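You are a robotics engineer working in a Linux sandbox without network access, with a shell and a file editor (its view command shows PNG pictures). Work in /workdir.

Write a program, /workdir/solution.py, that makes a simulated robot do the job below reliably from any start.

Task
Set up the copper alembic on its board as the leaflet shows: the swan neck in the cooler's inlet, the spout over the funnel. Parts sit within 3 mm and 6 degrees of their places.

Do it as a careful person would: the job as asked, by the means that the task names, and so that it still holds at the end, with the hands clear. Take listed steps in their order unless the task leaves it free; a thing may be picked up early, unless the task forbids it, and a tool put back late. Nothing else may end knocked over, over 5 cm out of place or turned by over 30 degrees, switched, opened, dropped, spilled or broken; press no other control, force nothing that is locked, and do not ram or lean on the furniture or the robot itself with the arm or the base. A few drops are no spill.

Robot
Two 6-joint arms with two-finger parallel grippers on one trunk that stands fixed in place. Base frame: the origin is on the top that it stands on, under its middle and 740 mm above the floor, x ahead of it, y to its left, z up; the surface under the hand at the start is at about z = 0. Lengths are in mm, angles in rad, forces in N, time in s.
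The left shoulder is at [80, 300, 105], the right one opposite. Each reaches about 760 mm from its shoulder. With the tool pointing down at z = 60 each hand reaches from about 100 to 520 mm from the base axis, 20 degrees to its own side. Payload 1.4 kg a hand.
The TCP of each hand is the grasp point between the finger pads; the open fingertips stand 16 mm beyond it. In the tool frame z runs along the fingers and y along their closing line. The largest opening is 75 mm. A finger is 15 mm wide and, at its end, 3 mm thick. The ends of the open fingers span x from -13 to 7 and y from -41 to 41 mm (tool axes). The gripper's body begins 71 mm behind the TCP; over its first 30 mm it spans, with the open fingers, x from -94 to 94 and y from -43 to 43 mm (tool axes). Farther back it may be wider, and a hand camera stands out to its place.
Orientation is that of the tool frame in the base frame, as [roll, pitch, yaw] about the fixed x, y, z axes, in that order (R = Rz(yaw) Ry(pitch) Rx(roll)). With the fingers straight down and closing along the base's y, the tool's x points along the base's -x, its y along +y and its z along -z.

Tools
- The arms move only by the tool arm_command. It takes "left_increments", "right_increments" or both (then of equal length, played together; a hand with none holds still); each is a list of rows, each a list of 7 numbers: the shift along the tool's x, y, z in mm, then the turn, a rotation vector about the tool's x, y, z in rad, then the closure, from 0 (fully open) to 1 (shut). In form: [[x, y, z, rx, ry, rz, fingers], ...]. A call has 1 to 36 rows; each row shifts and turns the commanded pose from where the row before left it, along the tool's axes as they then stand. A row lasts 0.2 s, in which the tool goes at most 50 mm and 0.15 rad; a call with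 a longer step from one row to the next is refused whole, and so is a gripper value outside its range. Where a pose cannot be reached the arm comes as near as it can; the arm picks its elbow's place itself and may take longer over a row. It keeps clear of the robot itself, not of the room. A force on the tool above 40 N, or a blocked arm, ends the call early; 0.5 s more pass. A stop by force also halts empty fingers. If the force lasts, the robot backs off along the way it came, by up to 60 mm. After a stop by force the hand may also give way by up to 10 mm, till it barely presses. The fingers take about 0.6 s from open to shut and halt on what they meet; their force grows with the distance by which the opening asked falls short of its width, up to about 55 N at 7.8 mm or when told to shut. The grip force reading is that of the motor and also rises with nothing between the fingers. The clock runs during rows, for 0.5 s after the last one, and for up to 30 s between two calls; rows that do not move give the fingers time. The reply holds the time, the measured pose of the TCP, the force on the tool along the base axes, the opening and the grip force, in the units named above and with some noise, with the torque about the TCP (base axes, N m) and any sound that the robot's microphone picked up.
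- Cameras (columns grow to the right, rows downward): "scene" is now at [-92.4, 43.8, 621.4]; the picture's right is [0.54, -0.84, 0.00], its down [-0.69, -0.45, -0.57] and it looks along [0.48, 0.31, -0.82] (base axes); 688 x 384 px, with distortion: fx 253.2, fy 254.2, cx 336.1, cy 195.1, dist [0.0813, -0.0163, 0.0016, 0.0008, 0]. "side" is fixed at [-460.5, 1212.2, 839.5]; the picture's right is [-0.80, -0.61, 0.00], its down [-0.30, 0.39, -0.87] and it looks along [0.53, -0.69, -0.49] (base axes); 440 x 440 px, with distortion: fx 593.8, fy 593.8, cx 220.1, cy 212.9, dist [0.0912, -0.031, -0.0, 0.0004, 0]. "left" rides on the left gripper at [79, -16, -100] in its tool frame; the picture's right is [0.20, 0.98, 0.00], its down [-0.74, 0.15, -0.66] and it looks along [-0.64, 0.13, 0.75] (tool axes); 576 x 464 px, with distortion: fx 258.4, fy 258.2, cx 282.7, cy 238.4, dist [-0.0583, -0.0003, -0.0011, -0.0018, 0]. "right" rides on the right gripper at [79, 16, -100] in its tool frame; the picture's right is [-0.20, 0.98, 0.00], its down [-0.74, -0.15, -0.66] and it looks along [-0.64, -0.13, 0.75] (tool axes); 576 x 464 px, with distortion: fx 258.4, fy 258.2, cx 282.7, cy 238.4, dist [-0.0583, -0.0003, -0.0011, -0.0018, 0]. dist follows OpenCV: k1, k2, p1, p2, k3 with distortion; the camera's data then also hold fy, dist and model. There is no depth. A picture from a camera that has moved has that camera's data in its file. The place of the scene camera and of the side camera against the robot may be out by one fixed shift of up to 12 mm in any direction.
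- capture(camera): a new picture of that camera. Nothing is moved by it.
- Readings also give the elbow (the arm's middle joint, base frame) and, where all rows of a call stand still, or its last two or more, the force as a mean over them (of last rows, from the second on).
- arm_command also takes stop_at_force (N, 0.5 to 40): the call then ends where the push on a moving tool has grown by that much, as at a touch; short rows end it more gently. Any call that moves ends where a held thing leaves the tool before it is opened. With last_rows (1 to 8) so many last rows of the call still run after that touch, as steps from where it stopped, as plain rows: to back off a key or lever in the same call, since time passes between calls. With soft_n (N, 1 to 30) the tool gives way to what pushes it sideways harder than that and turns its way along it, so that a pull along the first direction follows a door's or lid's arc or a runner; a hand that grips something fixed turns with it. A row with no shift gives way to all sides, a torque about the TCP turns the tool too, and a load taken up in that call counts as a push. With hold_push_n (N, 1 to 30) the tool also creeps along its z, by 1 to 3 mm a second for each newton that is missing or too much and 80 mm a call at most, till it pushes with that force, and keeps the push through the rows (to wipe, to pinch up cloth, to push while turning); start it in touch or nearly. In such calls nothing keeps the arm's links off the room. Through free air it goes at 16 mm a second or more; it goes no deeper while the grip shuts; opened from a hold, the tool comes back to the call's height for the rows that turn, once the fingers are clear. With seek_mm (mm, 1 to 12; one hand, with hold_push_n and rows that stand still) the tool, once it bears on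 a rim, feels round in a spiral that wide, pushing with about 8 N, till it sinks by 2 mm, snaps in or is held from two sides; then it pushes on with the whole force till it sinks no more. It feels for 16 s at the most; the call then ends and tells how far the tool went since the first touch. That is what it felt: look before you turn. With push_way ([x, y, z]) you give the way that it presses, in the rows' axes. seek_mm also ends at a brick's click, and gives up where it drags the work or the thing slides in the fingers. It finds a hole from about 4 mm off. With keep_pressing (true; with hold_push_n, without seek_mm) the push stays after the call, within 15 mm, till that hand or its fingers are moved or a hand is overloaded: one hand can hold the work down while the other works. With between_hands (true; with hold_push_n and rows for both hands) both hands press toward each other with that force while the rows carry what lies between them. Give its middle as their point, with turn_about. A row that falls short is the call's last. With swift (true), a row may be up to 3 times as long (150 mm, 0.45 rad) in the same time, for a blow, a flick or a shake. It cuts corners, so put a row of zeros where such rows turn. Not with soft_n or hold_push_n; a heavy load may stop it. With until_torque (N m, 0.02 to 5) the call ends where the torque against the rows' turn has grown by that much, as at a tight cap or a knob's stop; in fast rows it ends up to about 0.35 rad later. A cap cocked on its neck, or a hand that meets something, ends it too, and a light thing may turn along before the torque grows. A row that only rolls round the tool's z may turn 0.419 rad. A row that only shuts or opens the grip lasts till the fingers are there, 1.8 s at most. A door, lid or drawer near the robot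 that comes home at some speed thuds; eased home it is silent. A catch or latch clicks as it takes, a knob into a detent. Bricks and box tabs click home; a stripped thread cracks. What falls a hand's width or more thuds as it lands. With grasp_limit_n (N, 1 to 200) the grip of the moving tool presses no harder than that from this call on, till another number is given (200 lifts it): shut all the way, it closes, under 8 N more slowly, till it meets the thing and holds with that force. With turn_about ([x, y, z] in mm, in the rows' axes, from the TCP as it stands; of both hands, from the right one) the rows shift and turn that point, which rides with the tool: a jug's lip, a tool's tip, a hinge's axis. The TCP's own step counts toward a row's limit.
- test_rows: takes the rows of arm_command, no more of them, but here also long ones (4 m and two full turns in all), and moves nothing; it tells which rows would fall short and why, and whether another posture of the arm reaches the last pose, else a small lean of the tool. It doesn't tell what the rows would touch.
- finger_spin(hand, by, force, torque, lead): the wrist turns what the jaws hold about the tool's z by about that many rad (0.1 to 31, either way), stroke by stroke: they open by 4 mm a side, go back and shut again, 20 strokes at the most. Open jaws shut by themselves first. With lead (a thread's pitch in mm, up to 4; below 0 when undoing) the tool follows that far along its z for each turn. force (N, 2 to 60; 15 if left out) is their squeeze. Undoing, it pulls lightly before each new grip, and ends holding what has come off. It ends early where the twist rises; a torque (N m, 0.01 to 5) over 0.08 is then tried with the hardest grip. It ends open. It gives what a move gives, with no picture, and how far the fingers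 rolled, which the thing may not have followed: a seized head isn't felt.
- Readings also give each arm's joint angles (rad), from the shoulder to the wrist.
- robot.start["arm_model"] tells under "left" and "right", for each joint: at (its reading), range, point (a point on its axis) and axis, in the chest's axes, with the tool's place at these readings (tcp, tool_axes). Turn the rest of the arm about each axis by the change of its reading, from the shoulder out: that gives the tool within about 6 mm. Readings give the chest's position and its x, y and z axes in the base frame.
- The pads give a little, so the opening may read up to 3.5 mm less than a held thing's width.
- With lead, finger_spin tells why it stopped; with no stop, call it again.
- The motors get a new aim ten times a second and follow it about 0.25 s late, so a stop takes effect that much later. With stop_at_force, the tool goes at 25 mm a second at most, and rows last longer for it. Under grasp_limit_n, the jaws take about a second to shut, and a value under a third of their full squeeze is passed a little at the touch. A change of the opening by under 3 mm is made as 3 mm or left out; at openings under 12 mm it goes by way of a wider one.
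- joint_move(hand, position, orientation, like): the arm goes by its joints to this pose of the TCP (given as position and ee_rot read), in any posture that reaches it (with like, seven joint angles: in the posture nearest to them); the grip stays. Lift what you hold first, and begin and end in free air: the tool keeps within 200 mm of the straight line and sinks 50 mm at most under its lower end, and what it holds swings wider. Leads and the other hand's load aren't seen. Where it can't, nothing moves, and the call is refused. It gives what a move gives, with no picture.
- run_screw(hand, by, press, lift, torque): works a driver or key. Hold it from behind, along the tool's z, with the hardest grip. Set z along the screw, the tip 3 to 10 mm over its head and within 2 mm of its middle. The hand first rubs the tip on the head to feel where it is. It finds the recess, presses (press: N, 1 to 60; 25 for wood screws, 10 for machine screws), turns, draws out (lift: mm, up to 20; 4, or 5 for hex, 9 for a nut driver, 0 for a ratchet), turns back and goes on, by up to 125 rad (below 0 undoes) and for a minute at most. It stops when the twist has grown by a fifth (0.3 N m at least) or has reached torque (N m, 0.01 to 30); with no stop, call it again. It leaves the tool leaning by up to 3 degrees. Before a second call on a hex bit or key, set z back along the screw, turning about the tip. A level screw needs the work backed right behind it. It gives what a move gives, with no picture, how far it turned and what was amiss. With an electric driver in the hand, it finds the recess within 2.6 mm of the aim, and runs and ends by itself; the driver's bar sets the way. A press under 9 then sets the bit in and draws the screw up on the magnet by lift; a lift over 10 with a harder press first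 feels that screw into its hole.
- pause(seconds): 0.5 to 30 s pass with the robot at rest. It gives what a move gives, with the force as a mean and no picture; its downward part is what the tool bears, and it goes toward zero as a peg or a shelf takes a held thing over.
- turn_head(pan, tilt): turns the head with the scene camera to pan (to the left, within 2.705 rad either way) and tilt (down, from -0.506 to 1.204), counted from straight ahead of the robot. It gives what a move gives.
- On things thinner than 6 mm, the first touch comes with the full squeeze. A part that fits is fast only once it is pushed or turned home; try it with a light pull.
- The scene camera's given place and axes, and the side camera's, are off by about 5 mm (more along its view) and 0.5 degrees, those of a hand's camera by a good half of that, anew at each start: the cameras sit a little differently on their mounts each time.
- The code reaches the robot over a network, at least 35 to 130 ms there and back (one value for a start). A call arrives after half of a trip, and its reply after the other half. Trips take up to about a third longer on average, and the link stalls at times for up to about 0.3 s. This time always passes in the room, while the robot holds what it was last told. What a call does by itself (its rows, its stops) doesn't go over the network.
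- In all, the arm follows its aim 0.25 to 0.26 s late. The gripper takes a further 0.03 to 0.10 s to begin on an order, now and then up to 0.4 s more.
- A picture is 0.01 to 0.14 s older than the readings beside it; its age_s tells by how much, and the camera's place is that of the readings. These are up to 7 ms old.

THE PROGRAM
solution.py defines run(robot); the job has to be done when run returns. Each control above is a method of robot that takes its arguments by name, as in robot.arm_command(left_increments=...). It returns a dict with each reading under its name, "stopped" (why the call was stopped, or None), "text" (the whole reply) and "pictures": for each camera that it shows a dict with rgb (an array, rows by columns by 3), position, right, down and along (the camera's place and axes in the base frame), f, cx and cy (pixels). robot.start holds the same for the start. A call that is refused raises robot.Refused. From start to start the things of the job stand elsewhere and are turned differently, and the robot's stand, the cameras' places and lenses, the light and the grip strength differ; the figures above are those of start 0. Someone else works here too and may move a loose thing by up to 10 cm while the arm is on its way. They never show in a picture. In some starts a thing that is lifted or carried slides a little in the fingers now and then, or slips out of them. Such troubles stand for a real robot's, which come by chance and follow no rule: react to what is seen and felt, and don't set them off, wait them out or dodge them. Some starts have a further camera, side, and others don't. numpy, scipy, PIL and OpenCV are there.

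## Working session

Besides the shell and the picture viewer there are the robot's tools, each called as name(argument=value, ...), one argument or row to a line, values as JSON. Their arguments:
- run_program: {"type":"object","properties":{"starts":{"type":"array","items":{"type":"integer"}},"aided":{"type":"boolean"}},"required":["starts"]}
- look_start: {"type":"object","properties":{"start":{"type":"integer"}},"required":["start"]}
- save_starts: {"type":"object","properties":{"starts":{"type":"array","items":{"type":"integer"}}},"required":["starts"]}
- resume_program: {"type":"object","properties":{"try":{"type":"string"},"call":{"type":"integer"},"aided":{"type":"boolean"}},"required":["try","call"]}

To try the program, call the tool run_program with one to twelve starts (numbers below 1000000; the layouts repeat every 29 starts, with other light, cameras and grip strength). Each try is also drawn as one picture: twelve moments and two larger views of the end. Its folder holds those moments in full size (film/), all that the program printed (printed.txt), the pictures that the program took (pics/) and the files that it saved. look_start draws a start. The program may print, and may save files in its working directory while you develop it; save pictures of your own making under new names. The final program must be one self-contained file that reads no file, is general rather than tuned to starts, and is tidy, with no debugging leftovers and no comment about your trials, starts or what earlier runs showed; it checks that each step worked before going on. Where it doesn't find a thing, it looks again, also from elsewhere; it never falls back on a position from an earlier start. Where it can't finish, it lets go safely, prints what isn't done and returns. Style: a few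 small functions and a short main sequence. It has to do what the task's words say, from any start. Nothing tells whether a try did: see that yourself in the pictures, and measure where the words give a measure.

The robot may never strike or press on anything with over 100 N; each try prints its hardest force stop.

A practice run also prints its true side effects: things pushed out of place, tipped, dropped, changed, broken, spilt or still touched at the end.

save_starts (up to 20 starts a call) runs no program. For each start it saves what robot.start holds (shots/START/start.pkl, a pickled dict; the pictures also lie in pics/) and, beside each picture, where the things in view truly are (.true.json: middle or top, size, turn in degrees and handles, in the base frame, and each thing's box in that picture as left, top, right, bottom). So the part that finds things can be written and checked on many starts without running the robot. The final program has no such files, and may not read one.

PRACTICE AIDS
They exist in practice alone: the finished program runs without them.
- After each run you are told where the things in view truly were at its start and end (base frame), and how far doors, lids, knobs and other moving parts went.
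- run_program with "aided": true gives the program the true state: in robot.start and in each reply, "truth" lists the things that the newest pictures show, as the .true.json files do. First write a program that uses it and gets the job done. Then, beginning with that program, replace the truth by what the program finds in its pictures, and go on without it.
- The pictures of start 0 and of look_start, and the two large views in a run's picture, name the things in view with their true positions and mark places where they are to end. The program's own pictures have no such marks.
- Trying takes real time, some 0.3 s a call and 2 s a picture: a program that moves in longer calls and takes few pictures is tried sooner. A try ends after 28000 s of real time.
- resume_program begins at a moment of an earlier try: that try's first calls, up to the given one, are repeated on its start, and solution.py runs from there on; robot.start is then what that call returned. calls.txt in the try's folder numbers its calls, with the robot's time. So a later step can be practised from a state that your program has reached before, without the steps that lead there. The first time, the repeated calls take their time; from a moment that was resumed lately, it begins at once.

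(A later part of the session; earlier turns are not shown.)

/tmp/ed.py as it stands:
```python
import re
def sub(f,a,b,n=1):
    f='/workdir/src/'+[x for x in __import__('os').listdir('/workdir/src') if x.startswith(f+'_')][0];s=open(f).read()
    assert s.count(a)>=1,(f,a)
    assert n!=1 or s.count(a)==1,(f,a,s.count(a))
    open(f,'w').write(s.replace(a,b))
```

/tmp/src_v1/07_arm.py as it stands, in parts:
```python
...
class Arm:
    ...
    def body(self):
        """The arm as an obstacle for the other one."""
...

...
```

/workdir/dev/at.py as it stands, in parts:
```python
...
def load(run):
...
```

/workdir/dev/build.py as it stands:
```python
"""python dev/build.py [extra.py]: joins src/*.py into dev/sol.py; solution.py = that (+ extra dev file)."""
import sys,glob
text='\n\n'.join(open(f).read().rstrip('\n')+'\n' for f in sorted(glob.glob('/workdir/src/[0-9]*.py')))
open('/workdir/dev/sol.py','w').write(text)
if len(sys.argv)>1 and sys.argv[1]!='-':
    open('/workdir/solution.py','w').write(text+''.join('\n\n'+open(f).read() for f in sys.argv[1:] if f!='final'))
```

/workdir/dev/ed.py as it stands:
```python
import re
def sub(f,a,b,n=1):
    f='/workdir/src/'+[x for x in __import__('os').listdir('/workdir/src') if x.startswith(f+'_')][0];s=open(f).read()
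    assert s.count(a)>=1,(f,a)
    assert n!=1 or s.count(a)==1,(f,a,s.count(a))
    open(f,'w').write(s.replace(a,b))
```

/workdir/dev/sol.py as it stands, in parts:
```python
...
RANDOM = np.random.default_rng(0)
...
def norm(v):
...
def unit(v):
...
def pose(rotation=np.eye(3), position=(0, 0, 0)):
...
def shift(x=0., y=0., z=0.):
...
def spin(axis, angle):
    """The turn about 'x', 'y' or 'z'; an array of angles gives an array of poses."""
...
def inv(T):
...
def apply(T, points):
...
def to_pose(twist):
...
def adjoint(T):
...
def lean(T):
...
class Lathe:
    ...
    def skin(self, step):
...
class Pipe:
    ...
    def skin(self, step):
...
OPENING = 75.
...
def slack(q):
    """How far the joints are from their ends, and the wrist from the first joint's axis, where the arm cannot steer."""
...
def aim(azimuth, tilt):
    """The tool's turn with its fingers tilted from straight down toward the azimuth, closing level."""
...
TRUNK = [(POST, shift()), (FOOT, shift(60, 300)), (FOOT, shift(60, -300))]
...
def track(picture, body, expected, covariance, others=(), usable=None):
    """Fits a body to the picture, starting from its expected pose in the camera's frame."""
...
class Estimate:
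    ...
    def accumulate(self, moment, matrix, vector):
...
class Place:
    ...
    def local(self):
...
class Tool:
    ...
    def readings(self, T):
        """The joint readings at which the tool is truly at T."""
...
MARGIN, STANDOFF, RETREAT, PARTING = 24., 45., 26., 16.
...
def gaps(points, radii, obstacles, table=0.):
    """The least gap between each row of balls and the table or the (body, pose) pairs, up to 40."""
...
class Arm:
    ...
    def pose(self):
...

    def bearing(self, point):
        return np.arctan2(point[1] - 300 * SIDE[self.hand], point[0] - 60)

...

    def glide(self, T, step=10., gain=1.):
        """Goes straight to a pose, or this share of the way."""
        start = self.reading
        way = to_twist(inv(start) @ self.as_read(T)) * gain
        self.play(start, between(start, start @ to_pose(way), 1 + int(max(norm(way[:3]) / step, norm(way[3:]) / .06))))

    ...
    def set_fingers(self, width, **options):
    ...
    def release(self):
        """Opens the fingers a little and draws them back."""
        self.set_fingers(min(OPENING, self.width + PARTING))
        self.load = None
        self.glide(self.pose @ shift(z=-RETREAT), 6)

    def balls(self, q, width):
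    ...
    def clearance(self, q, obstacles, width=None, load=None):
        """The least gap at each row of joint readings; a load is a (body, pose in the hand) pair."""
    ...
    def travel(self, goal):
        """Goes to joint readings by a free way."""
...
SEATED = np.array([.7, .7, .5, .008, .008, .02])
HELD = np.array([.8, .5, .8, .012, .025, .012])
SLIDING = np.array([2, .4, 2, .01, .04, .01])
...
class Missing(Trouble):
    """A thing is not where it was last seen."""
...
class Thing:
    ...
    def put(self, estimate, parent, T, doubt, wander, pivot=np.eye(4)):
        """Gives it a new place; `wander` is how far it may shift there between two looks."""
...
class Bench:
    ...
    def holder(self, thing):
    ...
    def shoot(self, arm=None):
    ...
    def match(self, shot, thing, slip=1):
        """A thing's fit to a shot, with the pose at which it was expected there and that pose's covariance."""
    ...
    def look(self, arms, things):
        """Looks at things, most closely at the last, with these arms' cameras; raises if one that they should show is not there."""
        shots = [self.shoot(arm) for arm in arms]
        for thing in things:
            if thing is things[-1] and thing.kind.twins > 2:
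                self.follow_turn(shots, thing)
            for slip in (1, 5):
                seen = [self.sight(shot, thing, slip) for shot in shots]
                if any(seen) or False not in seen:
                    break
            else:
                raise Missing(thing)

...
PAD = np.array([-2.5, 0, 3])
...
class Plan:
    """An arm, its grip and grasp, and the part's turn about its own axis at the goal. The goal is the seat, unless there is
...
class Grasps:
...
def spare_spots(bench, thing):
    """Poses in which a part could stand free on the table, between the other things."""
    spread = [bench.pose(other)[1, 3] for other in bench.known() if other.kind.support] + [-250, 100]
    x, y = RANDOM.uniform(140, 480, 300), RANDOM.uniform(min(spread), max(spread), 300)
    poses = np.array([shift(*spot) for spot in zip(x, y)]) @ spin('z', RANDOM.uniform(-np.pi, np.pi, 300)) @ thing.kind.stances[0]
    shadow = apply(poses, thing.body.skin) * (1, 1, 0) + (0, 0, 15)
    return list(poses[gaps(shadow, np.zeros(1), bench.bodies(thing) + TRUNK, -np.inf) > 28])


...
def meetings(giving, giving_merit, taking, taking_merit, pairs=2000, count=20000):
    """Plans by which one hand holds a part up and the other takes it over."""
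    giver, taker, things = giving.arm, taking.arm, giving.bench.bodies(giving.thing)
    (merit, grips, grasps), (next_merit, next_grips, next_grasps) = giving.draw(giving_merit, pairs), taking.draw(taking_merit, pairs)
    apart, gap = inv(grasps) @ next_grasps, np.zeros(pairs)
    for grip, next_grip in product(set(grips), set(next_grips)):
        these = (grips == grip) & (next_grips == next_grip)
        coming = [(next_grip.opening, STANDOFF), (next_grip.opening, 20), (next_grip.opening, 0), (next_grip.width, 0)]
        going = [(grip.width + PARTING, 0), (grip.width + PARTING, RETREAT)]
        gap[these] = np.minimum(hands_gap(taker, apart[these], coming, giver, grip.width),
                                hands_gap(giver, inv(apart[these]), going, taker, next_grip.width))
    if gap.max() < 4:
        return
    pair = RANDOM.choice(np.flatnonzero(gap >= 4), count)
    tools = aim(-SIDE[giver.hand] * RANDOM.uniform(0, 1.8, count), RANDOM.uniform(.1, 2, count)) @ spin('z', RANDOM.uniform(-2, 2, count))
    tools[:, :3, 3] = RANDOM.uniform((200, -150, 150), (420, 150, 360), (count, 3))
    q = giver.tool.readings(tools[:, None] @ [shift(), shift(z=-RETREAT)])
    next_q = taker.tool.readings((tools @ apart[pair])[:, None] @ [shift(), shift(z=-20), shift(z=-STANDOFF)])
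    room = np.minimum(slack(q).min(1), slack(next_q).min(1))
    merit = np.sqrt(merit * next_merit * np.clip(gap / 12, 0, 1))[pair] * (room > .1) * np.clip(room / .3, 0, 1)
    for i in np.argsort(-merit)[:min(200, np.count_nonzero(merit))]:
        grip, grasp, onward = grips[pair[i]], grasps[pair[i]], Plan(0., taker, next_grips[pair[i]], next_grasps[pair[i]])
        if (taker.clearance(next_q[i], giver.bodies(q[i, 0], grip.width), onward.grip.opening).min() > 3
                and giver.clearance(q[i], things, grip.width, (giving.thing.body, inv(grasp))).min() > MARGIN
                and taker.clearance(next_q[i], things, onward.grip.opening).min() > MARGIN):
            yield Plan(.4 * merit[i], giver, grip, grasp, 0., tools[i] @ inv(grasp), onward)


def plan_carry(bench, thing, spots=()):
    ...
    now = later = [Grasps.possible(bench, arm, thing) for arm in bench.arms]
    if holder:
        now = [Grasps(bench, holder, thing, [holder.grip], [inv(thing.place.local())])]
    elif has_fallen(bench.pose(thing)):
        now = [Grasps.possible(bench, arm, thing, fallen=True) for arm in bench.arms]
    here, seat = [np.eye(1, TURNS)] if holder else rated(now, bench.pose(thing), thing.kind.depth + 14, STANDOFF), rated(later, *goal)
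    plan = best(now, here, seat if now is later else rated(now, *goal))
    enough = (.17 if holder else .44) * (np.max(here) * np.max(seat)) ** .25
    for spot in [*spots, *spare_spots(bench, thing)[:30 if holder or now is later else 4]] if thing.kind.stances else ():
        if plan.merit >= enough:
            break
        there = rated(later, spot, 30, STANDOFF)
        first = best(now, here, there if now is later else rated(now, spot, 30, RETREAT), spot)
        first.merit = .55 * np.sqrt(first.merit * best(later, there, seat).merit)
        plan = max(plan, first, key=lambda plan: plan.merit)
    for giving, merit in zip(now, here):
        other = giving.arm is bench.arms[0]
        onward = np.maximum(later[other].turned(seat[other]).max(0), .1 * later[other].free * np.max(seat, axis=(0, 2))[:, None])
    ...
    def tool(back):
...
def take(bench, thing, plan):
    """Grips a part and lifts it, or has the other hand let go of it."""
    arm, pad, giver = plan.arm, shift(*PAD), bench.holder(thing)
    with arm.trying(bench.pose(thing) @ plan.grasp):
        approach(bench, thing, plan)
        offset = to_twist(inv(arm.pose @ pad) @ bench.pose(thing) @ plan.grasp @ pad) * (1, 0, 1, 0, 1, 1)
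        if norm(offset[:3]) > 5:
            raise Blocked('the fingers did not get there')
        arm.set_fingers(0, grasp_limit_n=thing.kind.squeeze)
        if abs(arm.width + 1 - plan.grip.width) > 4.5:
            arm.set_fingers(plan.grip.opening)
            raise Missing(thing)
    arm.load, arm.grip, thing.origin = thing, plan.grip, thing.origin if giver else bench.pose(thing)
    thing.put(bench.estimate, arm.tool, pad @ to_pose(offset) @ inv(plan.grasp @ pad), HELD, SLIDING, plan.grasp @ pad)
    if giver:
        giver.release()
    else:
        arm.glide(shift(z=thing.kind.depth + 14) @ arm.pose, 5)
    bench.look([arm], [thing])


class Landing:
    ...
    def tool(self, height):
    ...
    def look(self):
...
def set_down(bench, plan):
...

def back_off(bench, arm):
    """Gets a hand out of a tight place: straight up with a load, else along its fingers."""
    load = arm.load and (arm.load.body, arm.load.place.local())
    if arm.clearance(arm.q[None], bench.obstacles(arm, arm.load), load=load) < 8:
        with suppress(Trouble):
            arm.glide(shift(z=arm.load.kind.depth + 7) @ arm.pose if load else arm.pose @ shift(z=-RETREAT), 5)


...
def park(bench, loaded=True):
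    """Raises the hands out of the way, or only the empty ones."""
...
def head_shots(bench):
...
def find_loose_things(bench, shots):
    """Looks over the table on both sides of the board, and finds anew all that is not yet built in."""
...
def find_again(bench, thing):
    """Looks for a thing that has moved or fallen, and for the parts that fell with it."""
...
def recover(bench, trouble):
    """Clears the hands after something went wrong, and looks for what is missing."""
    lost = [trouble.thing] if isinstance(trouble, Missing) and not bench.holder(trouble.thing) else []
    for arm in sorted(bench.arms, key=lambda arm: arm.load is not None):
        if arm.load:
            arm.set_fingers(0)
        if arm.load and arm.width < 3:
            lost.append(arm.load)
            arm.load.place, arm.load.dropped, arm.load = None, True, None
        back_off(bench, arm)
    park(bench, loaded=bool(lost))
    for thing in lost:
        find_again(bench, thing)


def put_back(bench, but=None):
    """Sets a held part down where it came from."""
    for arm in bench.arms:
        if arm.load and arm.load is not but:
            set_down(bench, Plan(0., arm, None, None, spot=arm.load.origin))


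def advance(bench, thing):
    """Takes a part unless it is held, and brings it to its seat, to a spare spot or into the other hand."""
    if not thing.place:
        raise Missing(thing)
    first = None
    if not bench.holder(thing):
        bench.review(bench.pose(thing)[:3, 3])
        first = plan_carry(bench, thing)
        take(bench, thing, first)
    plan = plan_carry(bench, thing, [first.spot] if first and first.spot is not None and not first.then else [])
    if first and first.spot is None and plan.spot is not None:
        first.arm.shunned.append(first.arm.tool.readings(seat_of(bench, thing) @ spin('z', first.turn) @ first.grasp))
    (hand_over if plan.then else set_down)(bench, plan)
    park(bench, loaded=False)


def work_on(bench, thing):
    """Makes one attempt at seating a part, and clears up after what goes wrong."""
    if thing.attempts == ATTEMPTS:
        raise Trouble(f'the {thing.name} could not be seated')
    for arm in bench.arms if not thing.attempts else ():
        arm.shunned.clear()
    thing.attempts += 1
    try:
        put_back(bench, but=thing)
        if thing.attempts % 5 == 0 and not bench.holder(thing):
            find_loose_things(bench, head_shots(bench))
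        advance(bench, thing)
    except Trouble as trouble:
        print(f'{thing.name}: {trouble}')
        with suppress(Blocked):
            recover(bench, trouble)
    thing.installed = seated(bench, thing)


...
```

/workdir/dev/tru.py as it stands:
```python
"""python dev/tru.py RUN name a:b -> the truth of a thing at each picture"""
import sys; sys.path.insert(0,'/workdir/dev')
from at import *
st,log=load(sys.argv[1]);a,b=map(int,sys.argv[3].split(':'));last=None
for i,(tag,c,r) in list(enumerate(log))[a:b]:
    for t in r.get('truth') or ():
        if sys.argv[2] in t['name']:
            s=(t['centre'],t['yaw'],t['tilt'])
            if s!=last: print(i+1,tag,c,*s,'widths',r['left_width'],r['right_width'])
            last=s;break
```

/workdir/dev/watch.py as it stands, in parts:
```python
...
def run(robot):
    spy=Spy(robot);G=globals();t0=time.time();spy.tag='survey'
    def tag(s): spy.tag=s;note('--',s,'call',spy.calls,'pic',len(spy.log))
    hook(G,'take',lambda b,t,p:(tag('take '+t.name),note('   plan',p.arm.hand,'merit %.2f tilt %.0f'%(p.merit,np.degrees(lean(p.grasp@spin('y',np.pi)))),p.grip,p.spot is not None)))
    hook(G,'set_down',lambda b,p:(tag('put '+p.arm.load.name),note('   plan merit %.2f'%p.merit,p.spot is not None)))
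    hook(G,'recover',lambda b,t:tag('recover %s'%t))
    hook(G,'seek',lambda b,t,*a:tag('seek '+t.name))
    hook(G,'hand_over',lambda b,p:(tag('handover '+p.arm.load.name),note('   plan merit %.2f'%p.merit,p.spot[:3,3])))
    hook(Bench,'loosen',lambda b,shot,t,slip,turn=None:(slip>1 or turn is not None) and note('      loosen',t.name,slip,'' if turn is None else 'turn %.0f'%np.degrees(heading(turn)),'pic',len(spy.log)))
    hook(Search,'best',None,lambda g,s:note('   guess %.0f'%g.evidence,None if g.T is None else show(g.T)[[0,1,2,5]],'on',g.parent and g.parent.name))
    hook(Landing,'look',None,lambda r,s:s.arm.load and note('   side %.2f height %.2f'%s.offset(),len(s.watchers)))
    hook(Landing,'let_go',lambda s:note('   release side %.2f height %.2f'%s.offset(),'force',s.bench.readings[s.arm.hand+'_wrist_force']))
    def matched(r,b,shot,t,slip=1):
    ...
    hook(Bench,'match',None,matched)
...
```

```bash
cd /workdir; ls runs/036_start209 2>/dev/null; cat runs/036_start209/printed.txt 2>/dev/null | tail -5; grep -A200 "take tripod" runs/036_start212/trace.txt | cut -c1-150 | head -90; python dev/tru.py 036_start212 tripod 0:300 | tail -22
```

```text
-- take tripod call 123 pic 36
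   plan left merit 0.86 tilt 28 Grip(y=39, z=77, width=16, opening=42, merit=1.0, roll=0.0) False
      weak tripod 311 0.76 slip 3 pic 38
      weak tripod 386 0.71 slip 3 pic 39
      weak tripod 425 0.70 slip 3 pic 40
      weak tripod 461 0.71 slip 3 pic 41
-- put tripod call 137 pic 41
   plan merit 0.87 False
-- recover stopped in row 6 (left hand): the held thing left the tool; the commanded pose is now the measured one call 138 pic 41
-- seek tripod call 146 pic 44
   guess 70 [422.5 466.6  93.2   4.9] on None
-- take tripod call 148 pic 45
   plan left merit 0.19 tilt 170 Grip(y=-42, z=35, width=6.6, opening=36, merit=0.4, roll=0.0) True
      weak tripod 335 0.74 slip 3 pic 47
      weak tripod 440 0.73 slip 3 pic 48
      weak tripod 478 0.74 slip 3 pic 49
      weak tripod 554 0.70 slip 3 pic 50
-- handover tripod call 162 pic 50
   plan merit 0.34 [276.4  59.2 355.3]
      weak tripod 547 0.66 slip 3 pic 51
-- take tripod call 166 pic 51
   plan right merit 0.00 tilt 28 Grip(y=39, z=77, width=16, opening=42, merit=1.0, roll=0.0) False
      weak tripod 546 0.64 slip 3 pic 54
      weak tripod 312 0.66 slip 3 pic 54
      weak tripod 544 0.62 slip 3 pic 56
      weak tripod 357 0.65 slip 3 pic 56
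      weak tripod 544 0.60 slip 3 pic 58
      weak tripod 392 0.65 slip 3 pic 58
      weak tripod 410 0.65 slip 3 pic 59
-- put tripod call 187 pic 59
   plan merit 0.85 False
      weak tripod 482 0.21 slip 3 pic 61
      weak tripod 277 0.38 slip 3 pic 61
      loosen tripod 3 turn 26 pic 61
      weak tripod 304 0.25 slip 0.3 pic 61
      weak tripod 746 0.19 slip 1 pic 61
      weak tripod 303 0.22 slip 5 pic 61
      weak tripod 330 0.41 slip 0.3 pic 61
      weak tripod 321 0.31 slip 1 pic 61
      weak tripod 341 0.38 slip 5 pic 61
   side 36.81 height 33.11 2
-- recover out of reach call 192 pic 61
-- put tripod call 195 pic 61
   plan merit 0.48 True
      weak tripod 353 0.21 slip 3 pic 62
      weak tripod 461 0.21 slip 0.3 pic 62
      weak tripod 465 0.23 slip 1 pic 62
      weak tripod 361 0.21 slip 5 pic 62
      weak tripod 367 0.21 slip 5 pic 62
      weak tripod 468 0.23 slip 1 pic 62
      weak tripod 361 0.22 slip 5 pic 62
-- recover the tripod is not seen call 199 pic 62
-- put tripod call 200 pic 62
   plan merit 0.46 True
      weak tripod 395 0.23 slip 3 pic 63
      weak tripod 466 0.19 slip 0.3 pic 63
      weak tripod 420 0.21 slip 1 pic 63
      weak tripod 385 0.24 slip 5 pic 63
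      weak tripod 385 0.25 slip 5 pic 63
      weak tripod 431 0.21 slip 1 pic 63
      weak tripod 384 0.24 slip 5 pic 63
-- recover the tripod is not seen call 203 pic 63
-- put tripod call 204 pic 63
   plan merit 0.44 True
      weak tripod 448 0.17 slip 3 pic 64
      weak tripod 471 0.16 slip 0.3 pic 64
      weak tripod 468 0.15 slip 1 pic 64
      weak tripod 418 0.16 slip 5 pic 64
      weak tripod 430 0.16 slip 5 pic 64
      weak tripod 469 0.15 slip 1 pic 64
      weak tripod 341 0.18 slip 5 pic 64
-- recover the tripod is not seen call 209 pic 64
-- put tripod call 210 pic 64
   plan merit 0.44 True
      weak tripod 375 0.22 slip 3 pic 65
      weak tripod 470 0.19 slip 0.3 pic 65
      weak tripod 468 0.20 slip 1 pic 65
      weak tripod 362 0.23 slip 5 pic 65
      weak tripod 377 0.22 slip 5 pic 65
      weak tripod 467 0.20 slip 1 pic 65
      weak tripod 344 0.21 slip 5 pic 65
-- recover the tripod is not seen call 215 pic 65
-- put tripod call 216 pic 65
   plan merit 0.34 True
      weak tripod 450 0.20 slip 3 pic 66
      weak tripod 456 0.18 slip 0.3 pic 66
      weak tripod 455 0.18 slip 1 pic 66
      weak tripod 418 0.21 slip 5 pic 66
      weak tripod 419 0.24 slip 5 pic 66
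      weak tripod 452 0.19 slip 1 pic 66
1 survey scene [303.0, 434.0, 40.0] -85.0 0 widths 75.0 75.0
41 take tripod left [299.0, 432.0, 60.0] -85.0 1 widths 14.8 75.0
42 recover stopped in row 6 (left hand): the held thing left the tool; the commanded pose is now the measured one scene [439.0, 467.0, 47.0] -91.0 170 widths 0.0 75.0
50 take tripod left [435.0, 464.0, 62.0] -91.0 172 widths 5.9 75.0
51 handover tripod left [289.0, 16.0, 365.0] -153.0 84 widths 5.9 75.0
52 take tripod scene [289.0, 16.0, 364.0] -153.0 84 widths 5.9 42.0
59 take tripod right [289.0, 16.0, 364.0] -154.0 85 widths 21.9 13.1
60 put tripod right [251.0, 166.0, 87.0] 96.0 91 widths 21.9 7.2
62 put tripod right [207.0, 13.0, 79.0] -88.0 87 widths 21.9 7.2
63 put tripod right [214.0, -35.0, 81.0] -50.0 85 widths 21.9 7.2
64 put tripod right [215.0, -172.0, 79.0] -174.0 88 widths 21.9 7.2
65 put tripod right [304.0, 37.0, 76.0] 178.0 87 widths 21.9 7.2
66 put tripod right [323.0, 37.0, 74.0] 147.0 89 widths 21.9 7.2
67 put tripod right [187.0, -166.0, 74.0] -144.0 86 widths 21.9 7.2
68 put tripod right [344.0, -16.0, 76.0] 168.0 87 widths 21.9 7.2
69 put tripod right [281.0, -280.0, 74.0] 74.0 91 widths 21.9 7.2
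70 put tripod right [229.0, -1.0, 70.0] -56.0 85 widths 21.9 6.8
71 put tripod right [252.0, 63.0, 66.0] -135.0 86 widths 21.9 6.8
72 put tripod right [209.0, -53.0, 63.0] -51.0 85 widths 21.9 6.8
```

View /workdir/runs/036_start212/film.png

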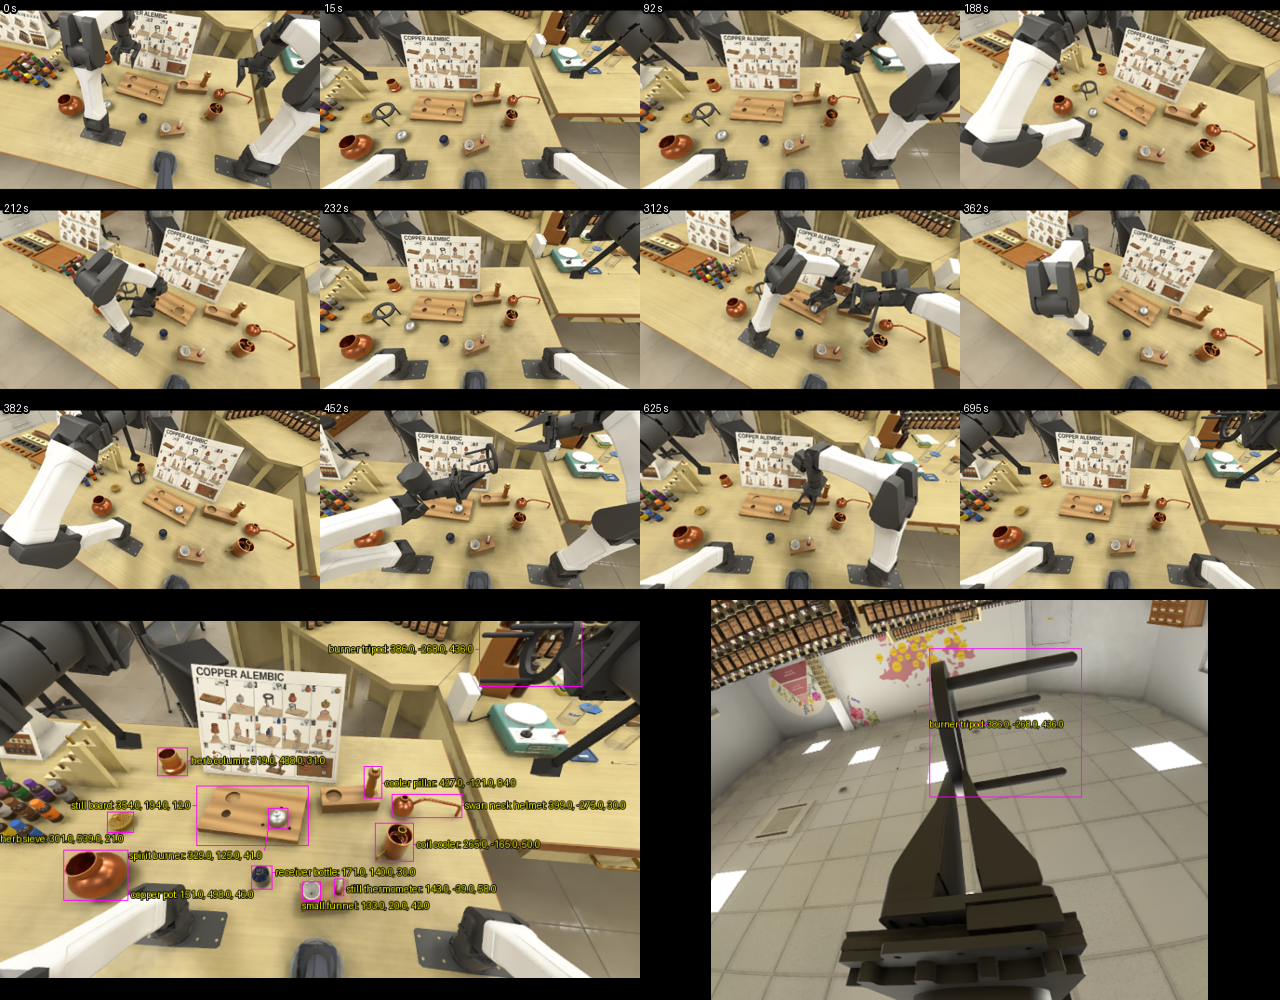

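```bash
cd /workdir && ulimit -v 1900000; timeout 100 python dev/pics.py 036_start212 "" 3 0.9 56:62; sed -n 175,192p runs/036_start212/calls.txt | cut -c1-170; python - <<'E'
import pickle
a=pickle.load(open('/workdir/runs/036_start212/all.pkl','rb'))
for i in range(178,193):
    n,r=a[i]
    if n!='capture' and isinstance(r,dict) and 'right_width' in r: print(i+1,n,r['left_width'],r['right_width'],r['right_grip_force'],r['right_wrist_force'],r['left_wrist_force'],r['right_position'])
E
```

```text
175 461.1 s arm_command
176 461.3 s capture
177 461.5 s capture
178 468.9 s arm_command
179 469.0 s capture
180 469.2 s capture
181 476.2 s arm_command
182 477.7 s arm_command
183 479.1 s arm_command
184 480.8 s arm_command
185 481.1 s capture
186 485.3 s arm_command
187 490.1 s arm_command
188 496.9 s arm_command
189 497.1 s test_rows
190 502.6 s arm_command
191 502.8 s capture
192 503.0 s capture
181 arm_command 5.9 42.0 0.0 [1.4, -0.9, 2.1] [-1.0, 0.5, -0.8] [315.2, -11.4, 404.3]
182 arm_command 5.9 13.3 55.1 [0.1, -0.5, 0.0] [-0.6, -0.4, -0.4] [315.1, -10.8, 405.2]
183 arm_command 21.9 13.3 55.0 [-0.1, -0.2, 0.1] [-0.2, 0.0, 0.0] [315.1, -10.8, 405.2]
184 arm_command 21.9 13.1 55.0 [-0.4, -1.0, -0.4] [-0.2, -2.5, 1.4] [315.1, -10.6, 405.5]
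186 arm_command 22.2 13.1 54.8 [1.6, 2.8, 0.3] [-4.5, -2.1, -5.7] [319.2, -8.9, 411.6]
188 arm_command 21.9 7.2 55.1 [0.5, -0.8, -0.2] [-0.7, -0.9, -1.8] [320.0, -11.4, 403.3]
189 arm_command 21.9 7.2 55.2 [-2.5, -6.0, -3.7] [-0.3, -0.2, -0.1] [278.5, 139.1, 136.1]
191 arm_command 21.9 7.2 55.5 [-0.9, -1.5, -2.1] [-4.4, -0.5, -1.6] [278.5, 139.2, 136.2]
```

View /tmp/a.png

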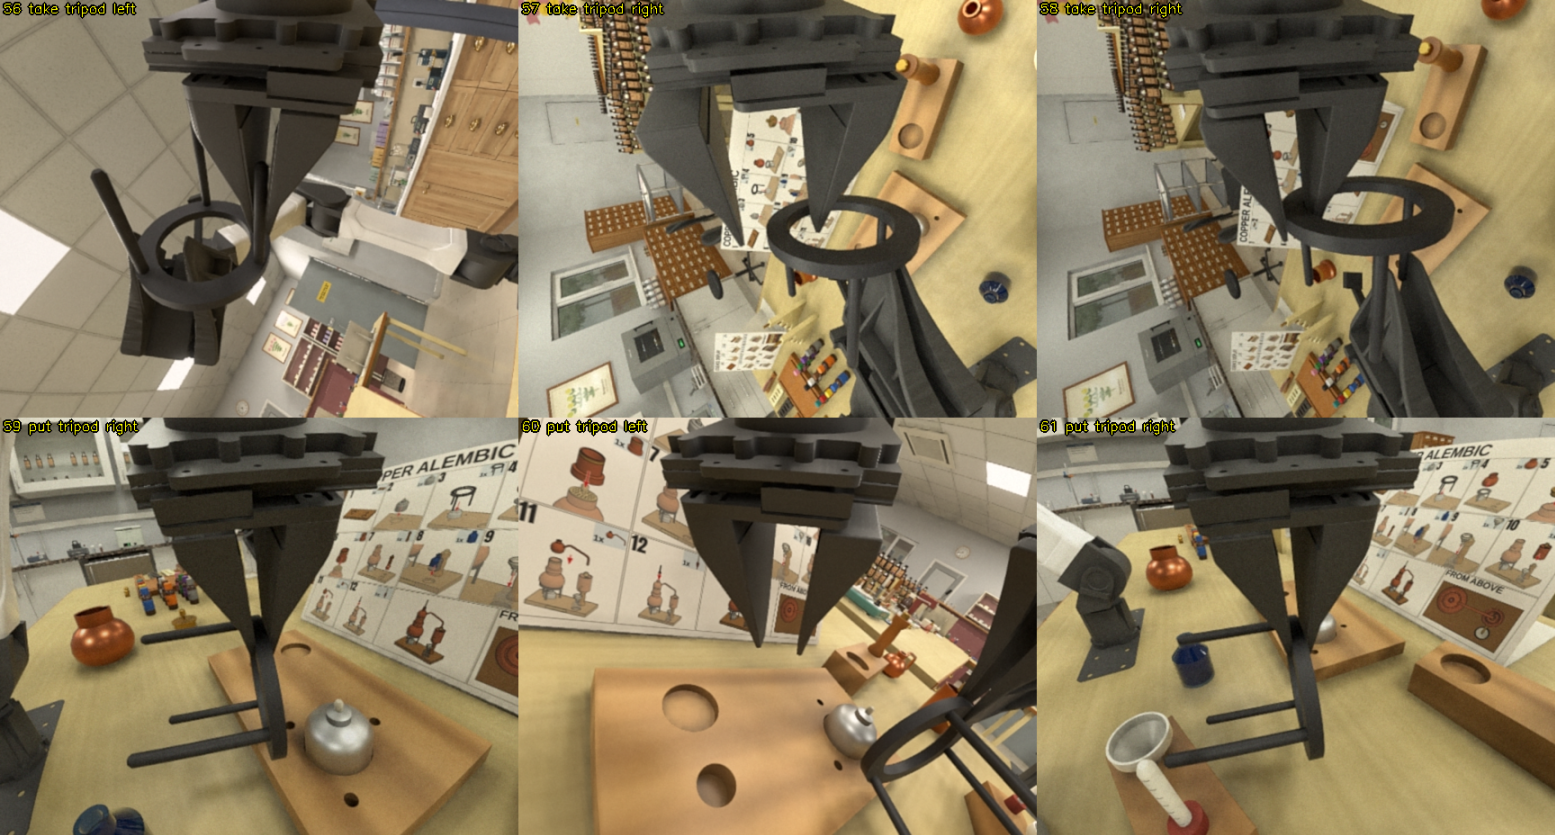

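```bash
cd /workdir && cat dev/mkresume.py; cat src/04_kin.py | sed -n 1,121p
```

```text
"""python dev/mkresume.py RUN CALL: solution.py that replays the logged replies up to CALL, then goes on live"""
import sys,os
open('/tmp/resume.py','w').write('''
class Hybrid:
    def __init__(s,robot,run,upto):
        s.r=robot;s.Refused=robot.Refused;s.start,log=pickle.load(open(f'/workdir/runs/{run}/log.pkl','rb'));s.all=pickle.load(open(f'/workdir/runs/{run}/all.pkl','rb'));s.pics=[r for _,_,r in log];s.i=s.calls=s.k=0;s.upto=upto
    def __getattr__(s,name):
        if s.calls>=s.upto: return getattr(s.r,name)
        def call(**k):
            n,r=s.all[s.i];s.i+=1
            assert n==name,f'diverged at {s.calls}: logged {n}, asked {name}'
            if isinstance(r,str): raise s.Refused(r)
            s.calls+=1
            if n=='capture': r={**r,'pictures':s.pics[s.k]['pictures'],'truth':s.pics[s.k].get('truth')};s.k+=1
            return r
        return call
_run2=run
def run(robot): _run2(Hybrid(robot,%r,%d))
'''%(sys.argv[1],int(sys.argv[2])))
os.system('python /workdir/dev/build.py /workdir/dev/watch.py /tmp/resume.py')
# ---------------------------------------------------------------- the robot's build

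SIDE = {'left': 1, 'right': -1}
LOWEST = np.array([-2.583, -1.535, .48, -1.535, .035, -2.059])
HIGHEST = np.array([3.019, 2.059, 3.054, 1.535, 3.106, 2.059])
PARKED = np.array([0, -.7, 1.7, .5, np.pi / 2, 0])
UPPER_ARM, FOREARM, FOREARM_BEND, WRIST, HAND, HAND_OFFSET = 264., 245., 60., 74., 166.3, 44.
OPENING = 75.


def links(hand, q):
    """The frames of the six links, the tool last, for joint angles of any leading shape."""
    side, q = SIDE[hand], np.moveaxis(np.asarray(q), -1, 0)
    frames = [shift(60, 300 * side, 105) @ spin('z', -side * q[0])]
    for step in (shift(x=20) @ spin('y', q[1]), shift(z=UPPER_ARM) @ spin('y', q[2]),
                 shift(-FOREARM_BEND, 0, FOREARM) @ spin('y', q[3]),
                 shift(z=WRIST) @ spin('x', side * (np.pi / 2 - q[4])),
                 spin('z', -side * q[5]) @ shift(HAND_OFFSET, 0, HAND)):
        frames.append(frames[-1] @ step)
    return np.array(frames)


def joint_angles(hand, T):
    """The joint angles for tool poses of any leading shape; the elbow is straight, and so out of range, where they are too far."""
    side = SIDE[hand]
    x, y, z = np.moveaxis((T @ (-HAND_OFFSET, 0, -HAND, 1))[..., :3] - (60, 300 * side, 105), -1, 0)
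    yaw = np.arctan2(y, x)
    R = spin('z', -yaw) @ T
    pitch = (np.arctan2(R[..., 0, 2], R[..., 2, 2]) + 1) % (2 * np.pi) - 1
    swing = -np.arcsin(np.clip(R[..., 1, 2], -1, 1))
    R = spin('x', -swing) @ spin('y', -pitch) @ R
    out, up = np.hypot(x, y) - 20 - WRIST * np.sin(pitch), z - WRIST * np.cos(pitch)
    length = np.hypot(FOREARM, FOREARM_BEND)
    cosine = (out ** 2 + up ** 2 - UPPER_ARM ** 2 - length ** 2) / (2 * UPPER_ARM * length)
    bend = np.arccos(np.clip(cosine, -1, 1))
    shoulder = np.arctan2(out, up) - np.arctan2(length * np.sin(bend), UPPER_ARM + length * np.cos(bend))
    elbow = bend + np.arctan2(FOREARM_BEND, FOREARM)
    return np.stack([-side * yaw, shoulder, elbow, pitch - shoulder - elbow, np.pi / 2 - side * swing,
                     -side * np.arctan2(R[..., 1, 0], R[..., 0, 0])], -1)


def slack(q):
    """How far the joints are from their ends, and the wrist from the first joint's axis, where the arm cannot steer."""
    upper, fore, wrist = np.moveaxis(np.cumsum(q[..., 1:4], -1), -1, 0)
    radius = 20 + UPPER_ARM * np.sin(upper) + FOREARM * np.sin(fore) - FOREARM_BEND * np.cos(fore) + WRIST * np.sin(wrist)
    return np.minimum(np.minimum(q - LOWEST, HIGHEST - q).min(-1), (radius - 20) / 300)


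def aim(azimuth, tilt):
    """The tool's turn with its fingers tilted from straight down toward the azimuth, closing level."""
    return spin('z', azimuth) @ spin('y', np.pi - tilt)


def weight_torques(hand, frames):
    """The arm's own weight as torques on joints 2 to 5, in N m."""
    masses = [(1, (0, 0, 130), 1.5), (2, (-50, 0, 120), 1.), (3, (0, 0, 60), .8), (5, (-44, 0, -110), .8)]
    axes = [frames[1][..., :3, 1], frames[2][..., :3, 1], frames[3][..., :3, 1], -SIDE[hand] * frames[4][..., :3, 0]]
    torques = np.zeros(frames.shape[1:-2] + (4,))
    for link, centre, mass in masses:
        for j, axis in enumerate(axes[:link]):
            arm = (frames[link] @ (*centre, 1))[..., :3] - frames[j + 1][..., :3, 3]
            torques[..., j] += .00981 * mass * (arm[..., 0] * axis[..., 1] - arm[..., 1] * axis[..., 0])
    return torques


@cache
def fingers(width):
    """Both fingers at this opening, from cross sections (z, near x, far x, thickness, gap)."""
    sections = [(14.2, 7.5, -4.7, 2.5, 0), (-12.6, 8, -27.4, 6.8, .6), (-52, 8.2, -63.5, 23, 2.5)]
    blocks = []
    for side in (1, -1):
        cuts = [[(x, side * (width / 2 + y), z) for x, y in ((near, gap), (near, thick), (far, gap), (.7 * far + .3 * near, gap + 2.5))]
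                for z, near, far, thick, gap in sections]
        blocks += [Block('dark', cuts[0] + cuts[1]), Block('dark', cuts[1] + cuts[2])]
    return Body(*blocks)


PALM = Body(Block('dark', box((-96, 12), (-64, 64), (-90, -52))))


@cache
def hand_body(hand):
    """The hand behind its fingers, with the stick that carries the camera."""
    y = -16 * SIDE[hand]
    return Body(*PALM.shapes, Pipe('dark', 36, [(-44, 0, -170), (-44, 0, -100)]), Pipe('dark', 9, [(-20, 0, -122), (65, y, -114)]),
                Pipe('dark', 20, [(78, y, -112), (86, y, -112)]))


def beads(a, b, radius, step):
    a, b = np.array(a, float), np.array(b, float)
    points = np.linspace(a, b, int(norm(b - a) / step) + 2)
    return np.c_[points, np.full(len(points), radius)]


ARM_BALLS = {1: beads((0, 0, 110), (0, 0, 264), 46, 50),
             2: np.vstack([beads((-60, 0, 0), (-60, 0, 245), 42, 45)]),
             3: np.array([(-62, 0, 74, 44), (0, 0, 74, 40)], float)}


@cache
def hand_balls(hand, width):
    """Balls (x, y, z, radius) in the tool's frame that cover the hand and its camera."""
    balls = [beads((-44, 0, -170), (-44, 0, -100), 34, 25), beads((-20, 0, -122), (65, -16 * SIDE[hand], -114), 9, 15),
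             [(82, -16 * SIDE[hand], -112, 22)]]
    balls += [beads((x, -36, -78), (x, 36, -78), 18, 18) for x in (-80, -56, -32, -8)]
    for side in (1, -1):
        y = side * width / 2
        balls += [beads((x, y + side * 1.5, 13), (x2, y + side * 4, -12), 2, 4) for x, x2 in ((6, 6), (1, -10), (-3.5, -25))]
        balls += [beads((x, y + side * 4.5, -16), (x2, y + side * 13, -54), 4.5, 7) for x, x2 in ((4, 4), (-12, -30), (-26, -60))]
        balls += [beads((2, y + side * 11, -30), (2, y + side * 21, -54), 5, 8), beads((0, y + side * 14, -64), (-84, y + side * 14, -64), 12, 14)]
    return np.vstack(balls)


FOOT = Body(Block('dark', box((-38, 38), (-102, 102), (0, 8))), Lathe('dark', [(0, 0), (45, 0), (45, 60), (62, 70), (62, 150), (0, 150)]))
POST = Body(Lathe('dark', [(0, 0), (60, 0), (60, 50), (48, 60), (48, 120), (0, 120)]), Pipe('dark', 28, [(0, 0, 80), (-160, 0, 400), (-120, 0, 640)]))
TRUNK = [(POST, shift()), (FOOT, shift(60, 300)), (FOOT, shift(60, -300))]

# The room round the feet and round an upper arm into which the robot lets no hand.
FOOT_GUARD = Body(Pipe('dark', 43, [(0, -72, 35), (0, 72, 35)]), Pipe('dark', 74, [(0, 0, 0), (0, 0, 80)]))
ARM_GUARD = Body(Pipe('dark', 35, [(0, 0, 0), (0, 0, UPPER_ARM)]))
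GUARDS = [(FOOT_GUARD, T) for _, T in TRUNK[1:]]
```

```bash
cd /workdir && python - <<'E'
import sys; sys.path.insert(0,'dev')
from ed import sub
sub('07','''        """Opens the fingers a little and draws them back."""
        self.set_fingers(min(OPENING, self.width + PARTING))
        self.load = None
        self.glide(self.pose @ shift(z=-RETREAT), 6)
''','''        """Opens the fingers a little and draws them straight back until they are clear."""
        self.set_fingers(min(OPENING, self.width + PARTING))
        self.load, stops = None, self.pose @ [shift(z=-RETREAT - farther) for farther in range(0, 60, 10)]
        q = self.tool.readings(stops)
        room = np.minimum(self.clearance(q, self.bench.obstacles(self)), 12)
        free = np.logical_and.accumulate((slack(q) > .03) & (room > room[0] - 2))
        self.glide(stops[np.where(free, room, -np.inf).argmax()], 6)
''')
sub('07','''    def bearing(self, point):''','''    def spans(self, grip):
        return abs(self.width + 1 - grip.width) < 4.5

    def bearing(self, point):''')
sub('07','''    def glide(self, T, step=10., gain=1.):''','''    def glide(self, T, step=10., gain=1., **options):''')
sub('07','''norm(way[3:]) / .06))))''','''norm(way[3:]) / .06))), **options)''')
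sub('08','''        shots = [self.shoot(arm) for arm in arms]
        for thing in things:
''','''        for arm in arms:
            if arm.load and not arm.spans(arm.grip):
                raise Missing(arm.load)
        shots = [self.shoot(arm) for arm in arms]
        for thing in things:
''')
sub('10',"[shift(), shift(z=-RETREAT)])\n    next_q","[shift(), shift(z=-RETREAT), shift(z=-2 * RETREAT)])\n    next_q")
sub('10','''    """Poses in which a part could stand free on the table, between the other things."""''','''    """Level poses on the table at which a part would stand free between the other things."""''')
sub('10',"RANDOM.uniform(-np.pi, np.pi, 300)) @ thing.kind.stances[0]","RANDOM.uniform(-np.pi, np.pi, 300))")
sub('10','''    for spot in [*spots, *spare_spots(bench, thing)[:30 if holder or now is later else 4]] if thing.kind.stances else ():
''','''    spare = [spot @ stance for stance in thing.kind.stances[:1] for spot in spare_spots(bench, thing)]
    for spot in [*spots, *spare[:30 if holder or now is later else 4]]:
''')
sub('11',"if abs(arm.width + 1 - plan.grip.width) > 4.5:","if not arm.spans(plan.grip):")
sub('11','''def back_off(bench, arm):''','''def find_in_hand(bench, arm):
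    """Looks for a part that has swung or rolled far between the fingers; tells whether it was found."""
    thing, shot, pad, back = arm.load, bench.shoot(arm), shift(*PAD), inv(arm.camera.local())
    held, swing = inv(pad) @ thing.place.local(), adjoint(back @ pad) * (6, 2, 6, .12, .15, .08)
    level = np.r_[0, 0, 0, unit(np.cross((0, 1, 0), held[:3, 2]))]
    poses = [pad @ spin('y', pitch) @ to_pose(level * roll) @ held for pitch, roll in product(np.r_[-4:5] * .35, np.r_[-3:4] * .52)]
    matches = [track(shot.picture, thing.body, back @ T, swing @ swing.T, shot.robot) for T in poses]
    best = max(matches, key=lambda match: match.count * (match.quality - .3))
    if best.quality > .45:
        thing.put(bench.estimate, arm.tool, inv(back) @ best.T, 2 * HELD, SLIDING, inv(best.T) @ back @ pad)
        arm.grip = replace(arm.grip, width=arm.width + 1)
    return best.quality > .45


def lay_down(bench, arm, count=600):
    """Lowers a part that is held amiss onto a free spot of the table, by feel, and lets it go."""
    thing, held, obstacles = arm.load, arm.load.place.local(), bench.obstacles(arm, arm.load)
    spots = RANDOM.choice(spare_spots(bench, thing) or [thing.origin], count)[:, :3, 3]
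    tools = aim(arm.bearing(spots.T), RANDOM.uniform(0, 1.3, count)) @ spin('z', RANDOM.uniform(-1.6, 1.6, count))
    points = apply(tools @ held, thing.body.skin[::3])
    tools[:, :3, 3] = spots - np.c_[points[..., :2].mean(1), points[..., 2].min(1)]
    q = arm.tool.readings(np.array([tools, shift(z=50) @ tools]))
    room = np.minimum(arm.clearance(q[1], obstacles), gaps(points + tools[:, None, :3, 3], np.zeros(1), obstacles + TRUNK, -np.inf))
    best = np.argmax((slack(q).min(0) > .1) * (arm.clearance(q[0], obstacles) > 3) * room * np.exp(-lean(tools @ held) / 2))
    arm.travel(q[1, best])
    with suppress(Blocked):
        arm.glide(tools[best], 4, stop_at_force=8)
    thing.put(bench.estimate, None, bench.pose(thing), 2 * SEATED, SEATED)
    thing.dropped = True
    arm.release()


def back_off(bench, arm):''')
sub('12','''    lost = [trouble.thing] if isinstance(trouble, Missing) and not bench.holder(trouble.thing) else []
    for arm in sorted(bench.arms, key=lambda arm: arm.load is not None):
        if arm.load:
            arm.set_fingers(0)
        if arm.load and arm.width < 3:
            lost.append(arm.load)
            arm.load.place, arm.load.dropped, arm.load = None, True, None
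        back_off(bench, arm)
    park(bench, loaded=bool(lost))
    for thing in lost:
        find_again(bench, thing)
''','''    lost = [trouble.thing] if isinstance(trouble, Missing) else []
    for arm in sorted(bench.arms, key=lambda arm: arm.load is not None):
        if arm.load:
            arm.set_fingers(0)
        if arm.load and arm.width < 3:
            lost += [arm.load] * (arm.load not in lost)
            arm.load.place, arm.load.dropped, arm.load = None, True, None
        back_off(bench, arm)
        if arm.load in lost and find_in_hand(bench, arm):
            lost.remove(arm.load)
        elif arm.load in lost:
            lay_down(bench, arm)
    park(bench, loaded=bool(lost))
    for thing in lost:
        find_again(bench, thing)
''')
sub('12','''    """Sets a held part down where it came from."""
    for arm in bench.arms:
        if arm.load and arm.load is not but:
            set_down(bench, Plan(0., arm, None, None, spot=arm.load.origin))
''','''    """Sets a held part down where it came from, or else wherever there is room."""
    for arm in bench.arms:
        if arm.load and arm.load is not but:
            with suppress(Trouble):
                set_down(bench, Plan(0., arm, None, None, spot=arm.load.origin))
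        if arm.load and arm.load is not but:
            lay_down(bench, arm)
''')
sub('12','''    first = None
    if not bench.holder(thing):
        bench.review''','''    first = None
    if bench.holder(thing):
        bench.look([bench.holder(thing)], [thing])
    else:
        bench.review''')
sub('12','''        put_back(bench, but=thing)
        if thing.attempts % 5 == 0 and not bench.holder(thing):
            find_loose_things(bench, head_shots(bench))
''','''        put_back(bench, but=thing if thing.attempts % 5 else None)
        if thing.attempts % 5 == 0:
            park(bench)
            find_loose_things(bench, head_shots(bench))
''')
sub('12','''        with suppress(Blocked):
            recover''','''        with suppress(Blocked, NoWay):
            recover''')
E
python dev/build.py; python dev/mkresume.py 036_start212 187; sed -n 183,190p runs/036_start212/calls.txt
```

```text
183 479.1 s arm_command
184 480.8 s arm_command
185 481.1 s capture
186 485.3 s arm_command
187 490.1 s arm_command
188 496.9 s arm_command
189 497.1 s test_rows
190 502.6 s arm_command
```

```bash
cd /workdir && python - <<'E'
import sys; sys.path.insert(0,'dev')
from ed import sub
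sub('12','''        put_back(bench, but=thing if thing.attempts % 5 else None)
        if thing.attempts % 5 == 0:
            park(bench)
            find_loose_things(bench, head_shots(bench))
''','''        put_back(bench, but=thing)
''')
sub('12','''            recover(bench, trouble)
    thing.installed''','''            recover(bench, trouble)
            if thing.attempts % 4 == 0:
                start_afresh(bench)
    thing.installed''')
sub('12','''def advance(bench, thing):''','''def start_afresh(bench):
    put_back(bench)
    park(bench)
    find_loose_things(bench, head_shots(bench))


def advance(bench, thing):''')
E
python dev/build.py; python dev/mkresume.py 036_start212 187; sed -i "s/^    hook(G,'seek'/    hook(G,'find_in_hand',None,lambda r,b,a:note('   in hand',r));hook(G,'lay_down',lambda b,a:tag('lay down'))\n&/" dev/watch.py; python dev/mkresume.py 036_start212 187
```

```text
(no output)
```

resume_program(
  try="036_start212",
  call=187,
  aided=true,
)

```text
start 212: the program ran to its end; ended at 1798 s after 755 calls; force stops 0; side effects: none; picture: runs/037_start212/film.png
truly, at the start (base frame, mm): still board middle [354.0, 194.0, 12.0], turned 86.0 degrees; spirit burner middle [201.0, 341.0, 26.0], turned -73.0 degrees; burner tripod middle [303.0, 434.0, 40.0], turned -85.0 degrees; copper pot middle [151.0, 498.0, 46.0], turned -142.0 degrees; herb sieve middle [301.0, 539.0, 21.0], turned 108.0 degrees; herb column middle [517.0, 488.0, 31.0], turned 120.0 degrees; cooler pillar middle [427.0, -121.0, 84.0], turned -82.0 degrees; receiver bottle middle [171.0, 140.0, 30.0], turned -59.0 degrees; small funnel middle [135.0, 24.0, 42.0], turned -69.0 degrees; coil cooler middle [265.0, -165.0, 50.0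], turned -142.0 degrees; swan neck helmet middle [399.0, -275.0, 30.0], turned -92.0 degrees; still thermometer middle [157.0, -32.0, 58.0], turned -69.0 degrees; leaflet middle [594.0, 178.0, 133.0], turned -92.0 degrees; helmet rest middle [419.0, -67.0, 20.0], turned -82.0 degrees; stepped side middle [430.0, 715.0, 92.0], turned 180.0 degrees; glass rest middle [146.0, -4.0, 20.0], turned -69.0 degrees
truly, at the end (base frame, mm): still board middle [354.0, 194.0, 12.0], turned 86.0 degrees; spirit burner middle [329.0, 125.0, 41.0], turned -109.0 degrees; burner tripod middle [329.0, 126.0, 51.0], turned -34.0 degrees; copper pot middle [329.0, 126.0, 129.0], turned 103.0 degrees; herb sieve middle [329.0, 126.0, 180.0], turned 34.0 degrees; herb column middle [329.0, 125.0, 197.0], turned 65.0 degrees; cooler pillar middle [340.0, 270.0, 67.0], turned -35.0 degrees; receiver bottle middle [396.0, 267.0, 45.0], turned -37.0 degrees; small funnel middle [397.0, 266.0, 77.0], turned 5.0 degrees; coil cooler middle [356.0, 270.0, 163.0], turned 86.0 degrees; swan neck helmet middle [333.0, 185.0, 240.0], turned 86.0 degrees; still thermometer middle [328.0, 125.0, 298.0], turned -23.0 degrees
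   [51 put burner] stopped in row 5 (left hand): the held thing left the tool; the commanded pose is now the measured one
burner: stopped in row 5 (left hand): the held thing left the tool; the commanded pose is now the measured one
   [138 put tripod] stopped in row 6 (left hand): the held thing left the tool; the commanded pose is now the measured one
tripod: stopped in row 6 (left hand): the held thing left the tool; the commanded pose is now the measured one
tripod: the tripod is not seen
cooler: the cooler is not seen
The alembic is set up.
calls 942 pics 235 1121s cpu 588 452 MB
```

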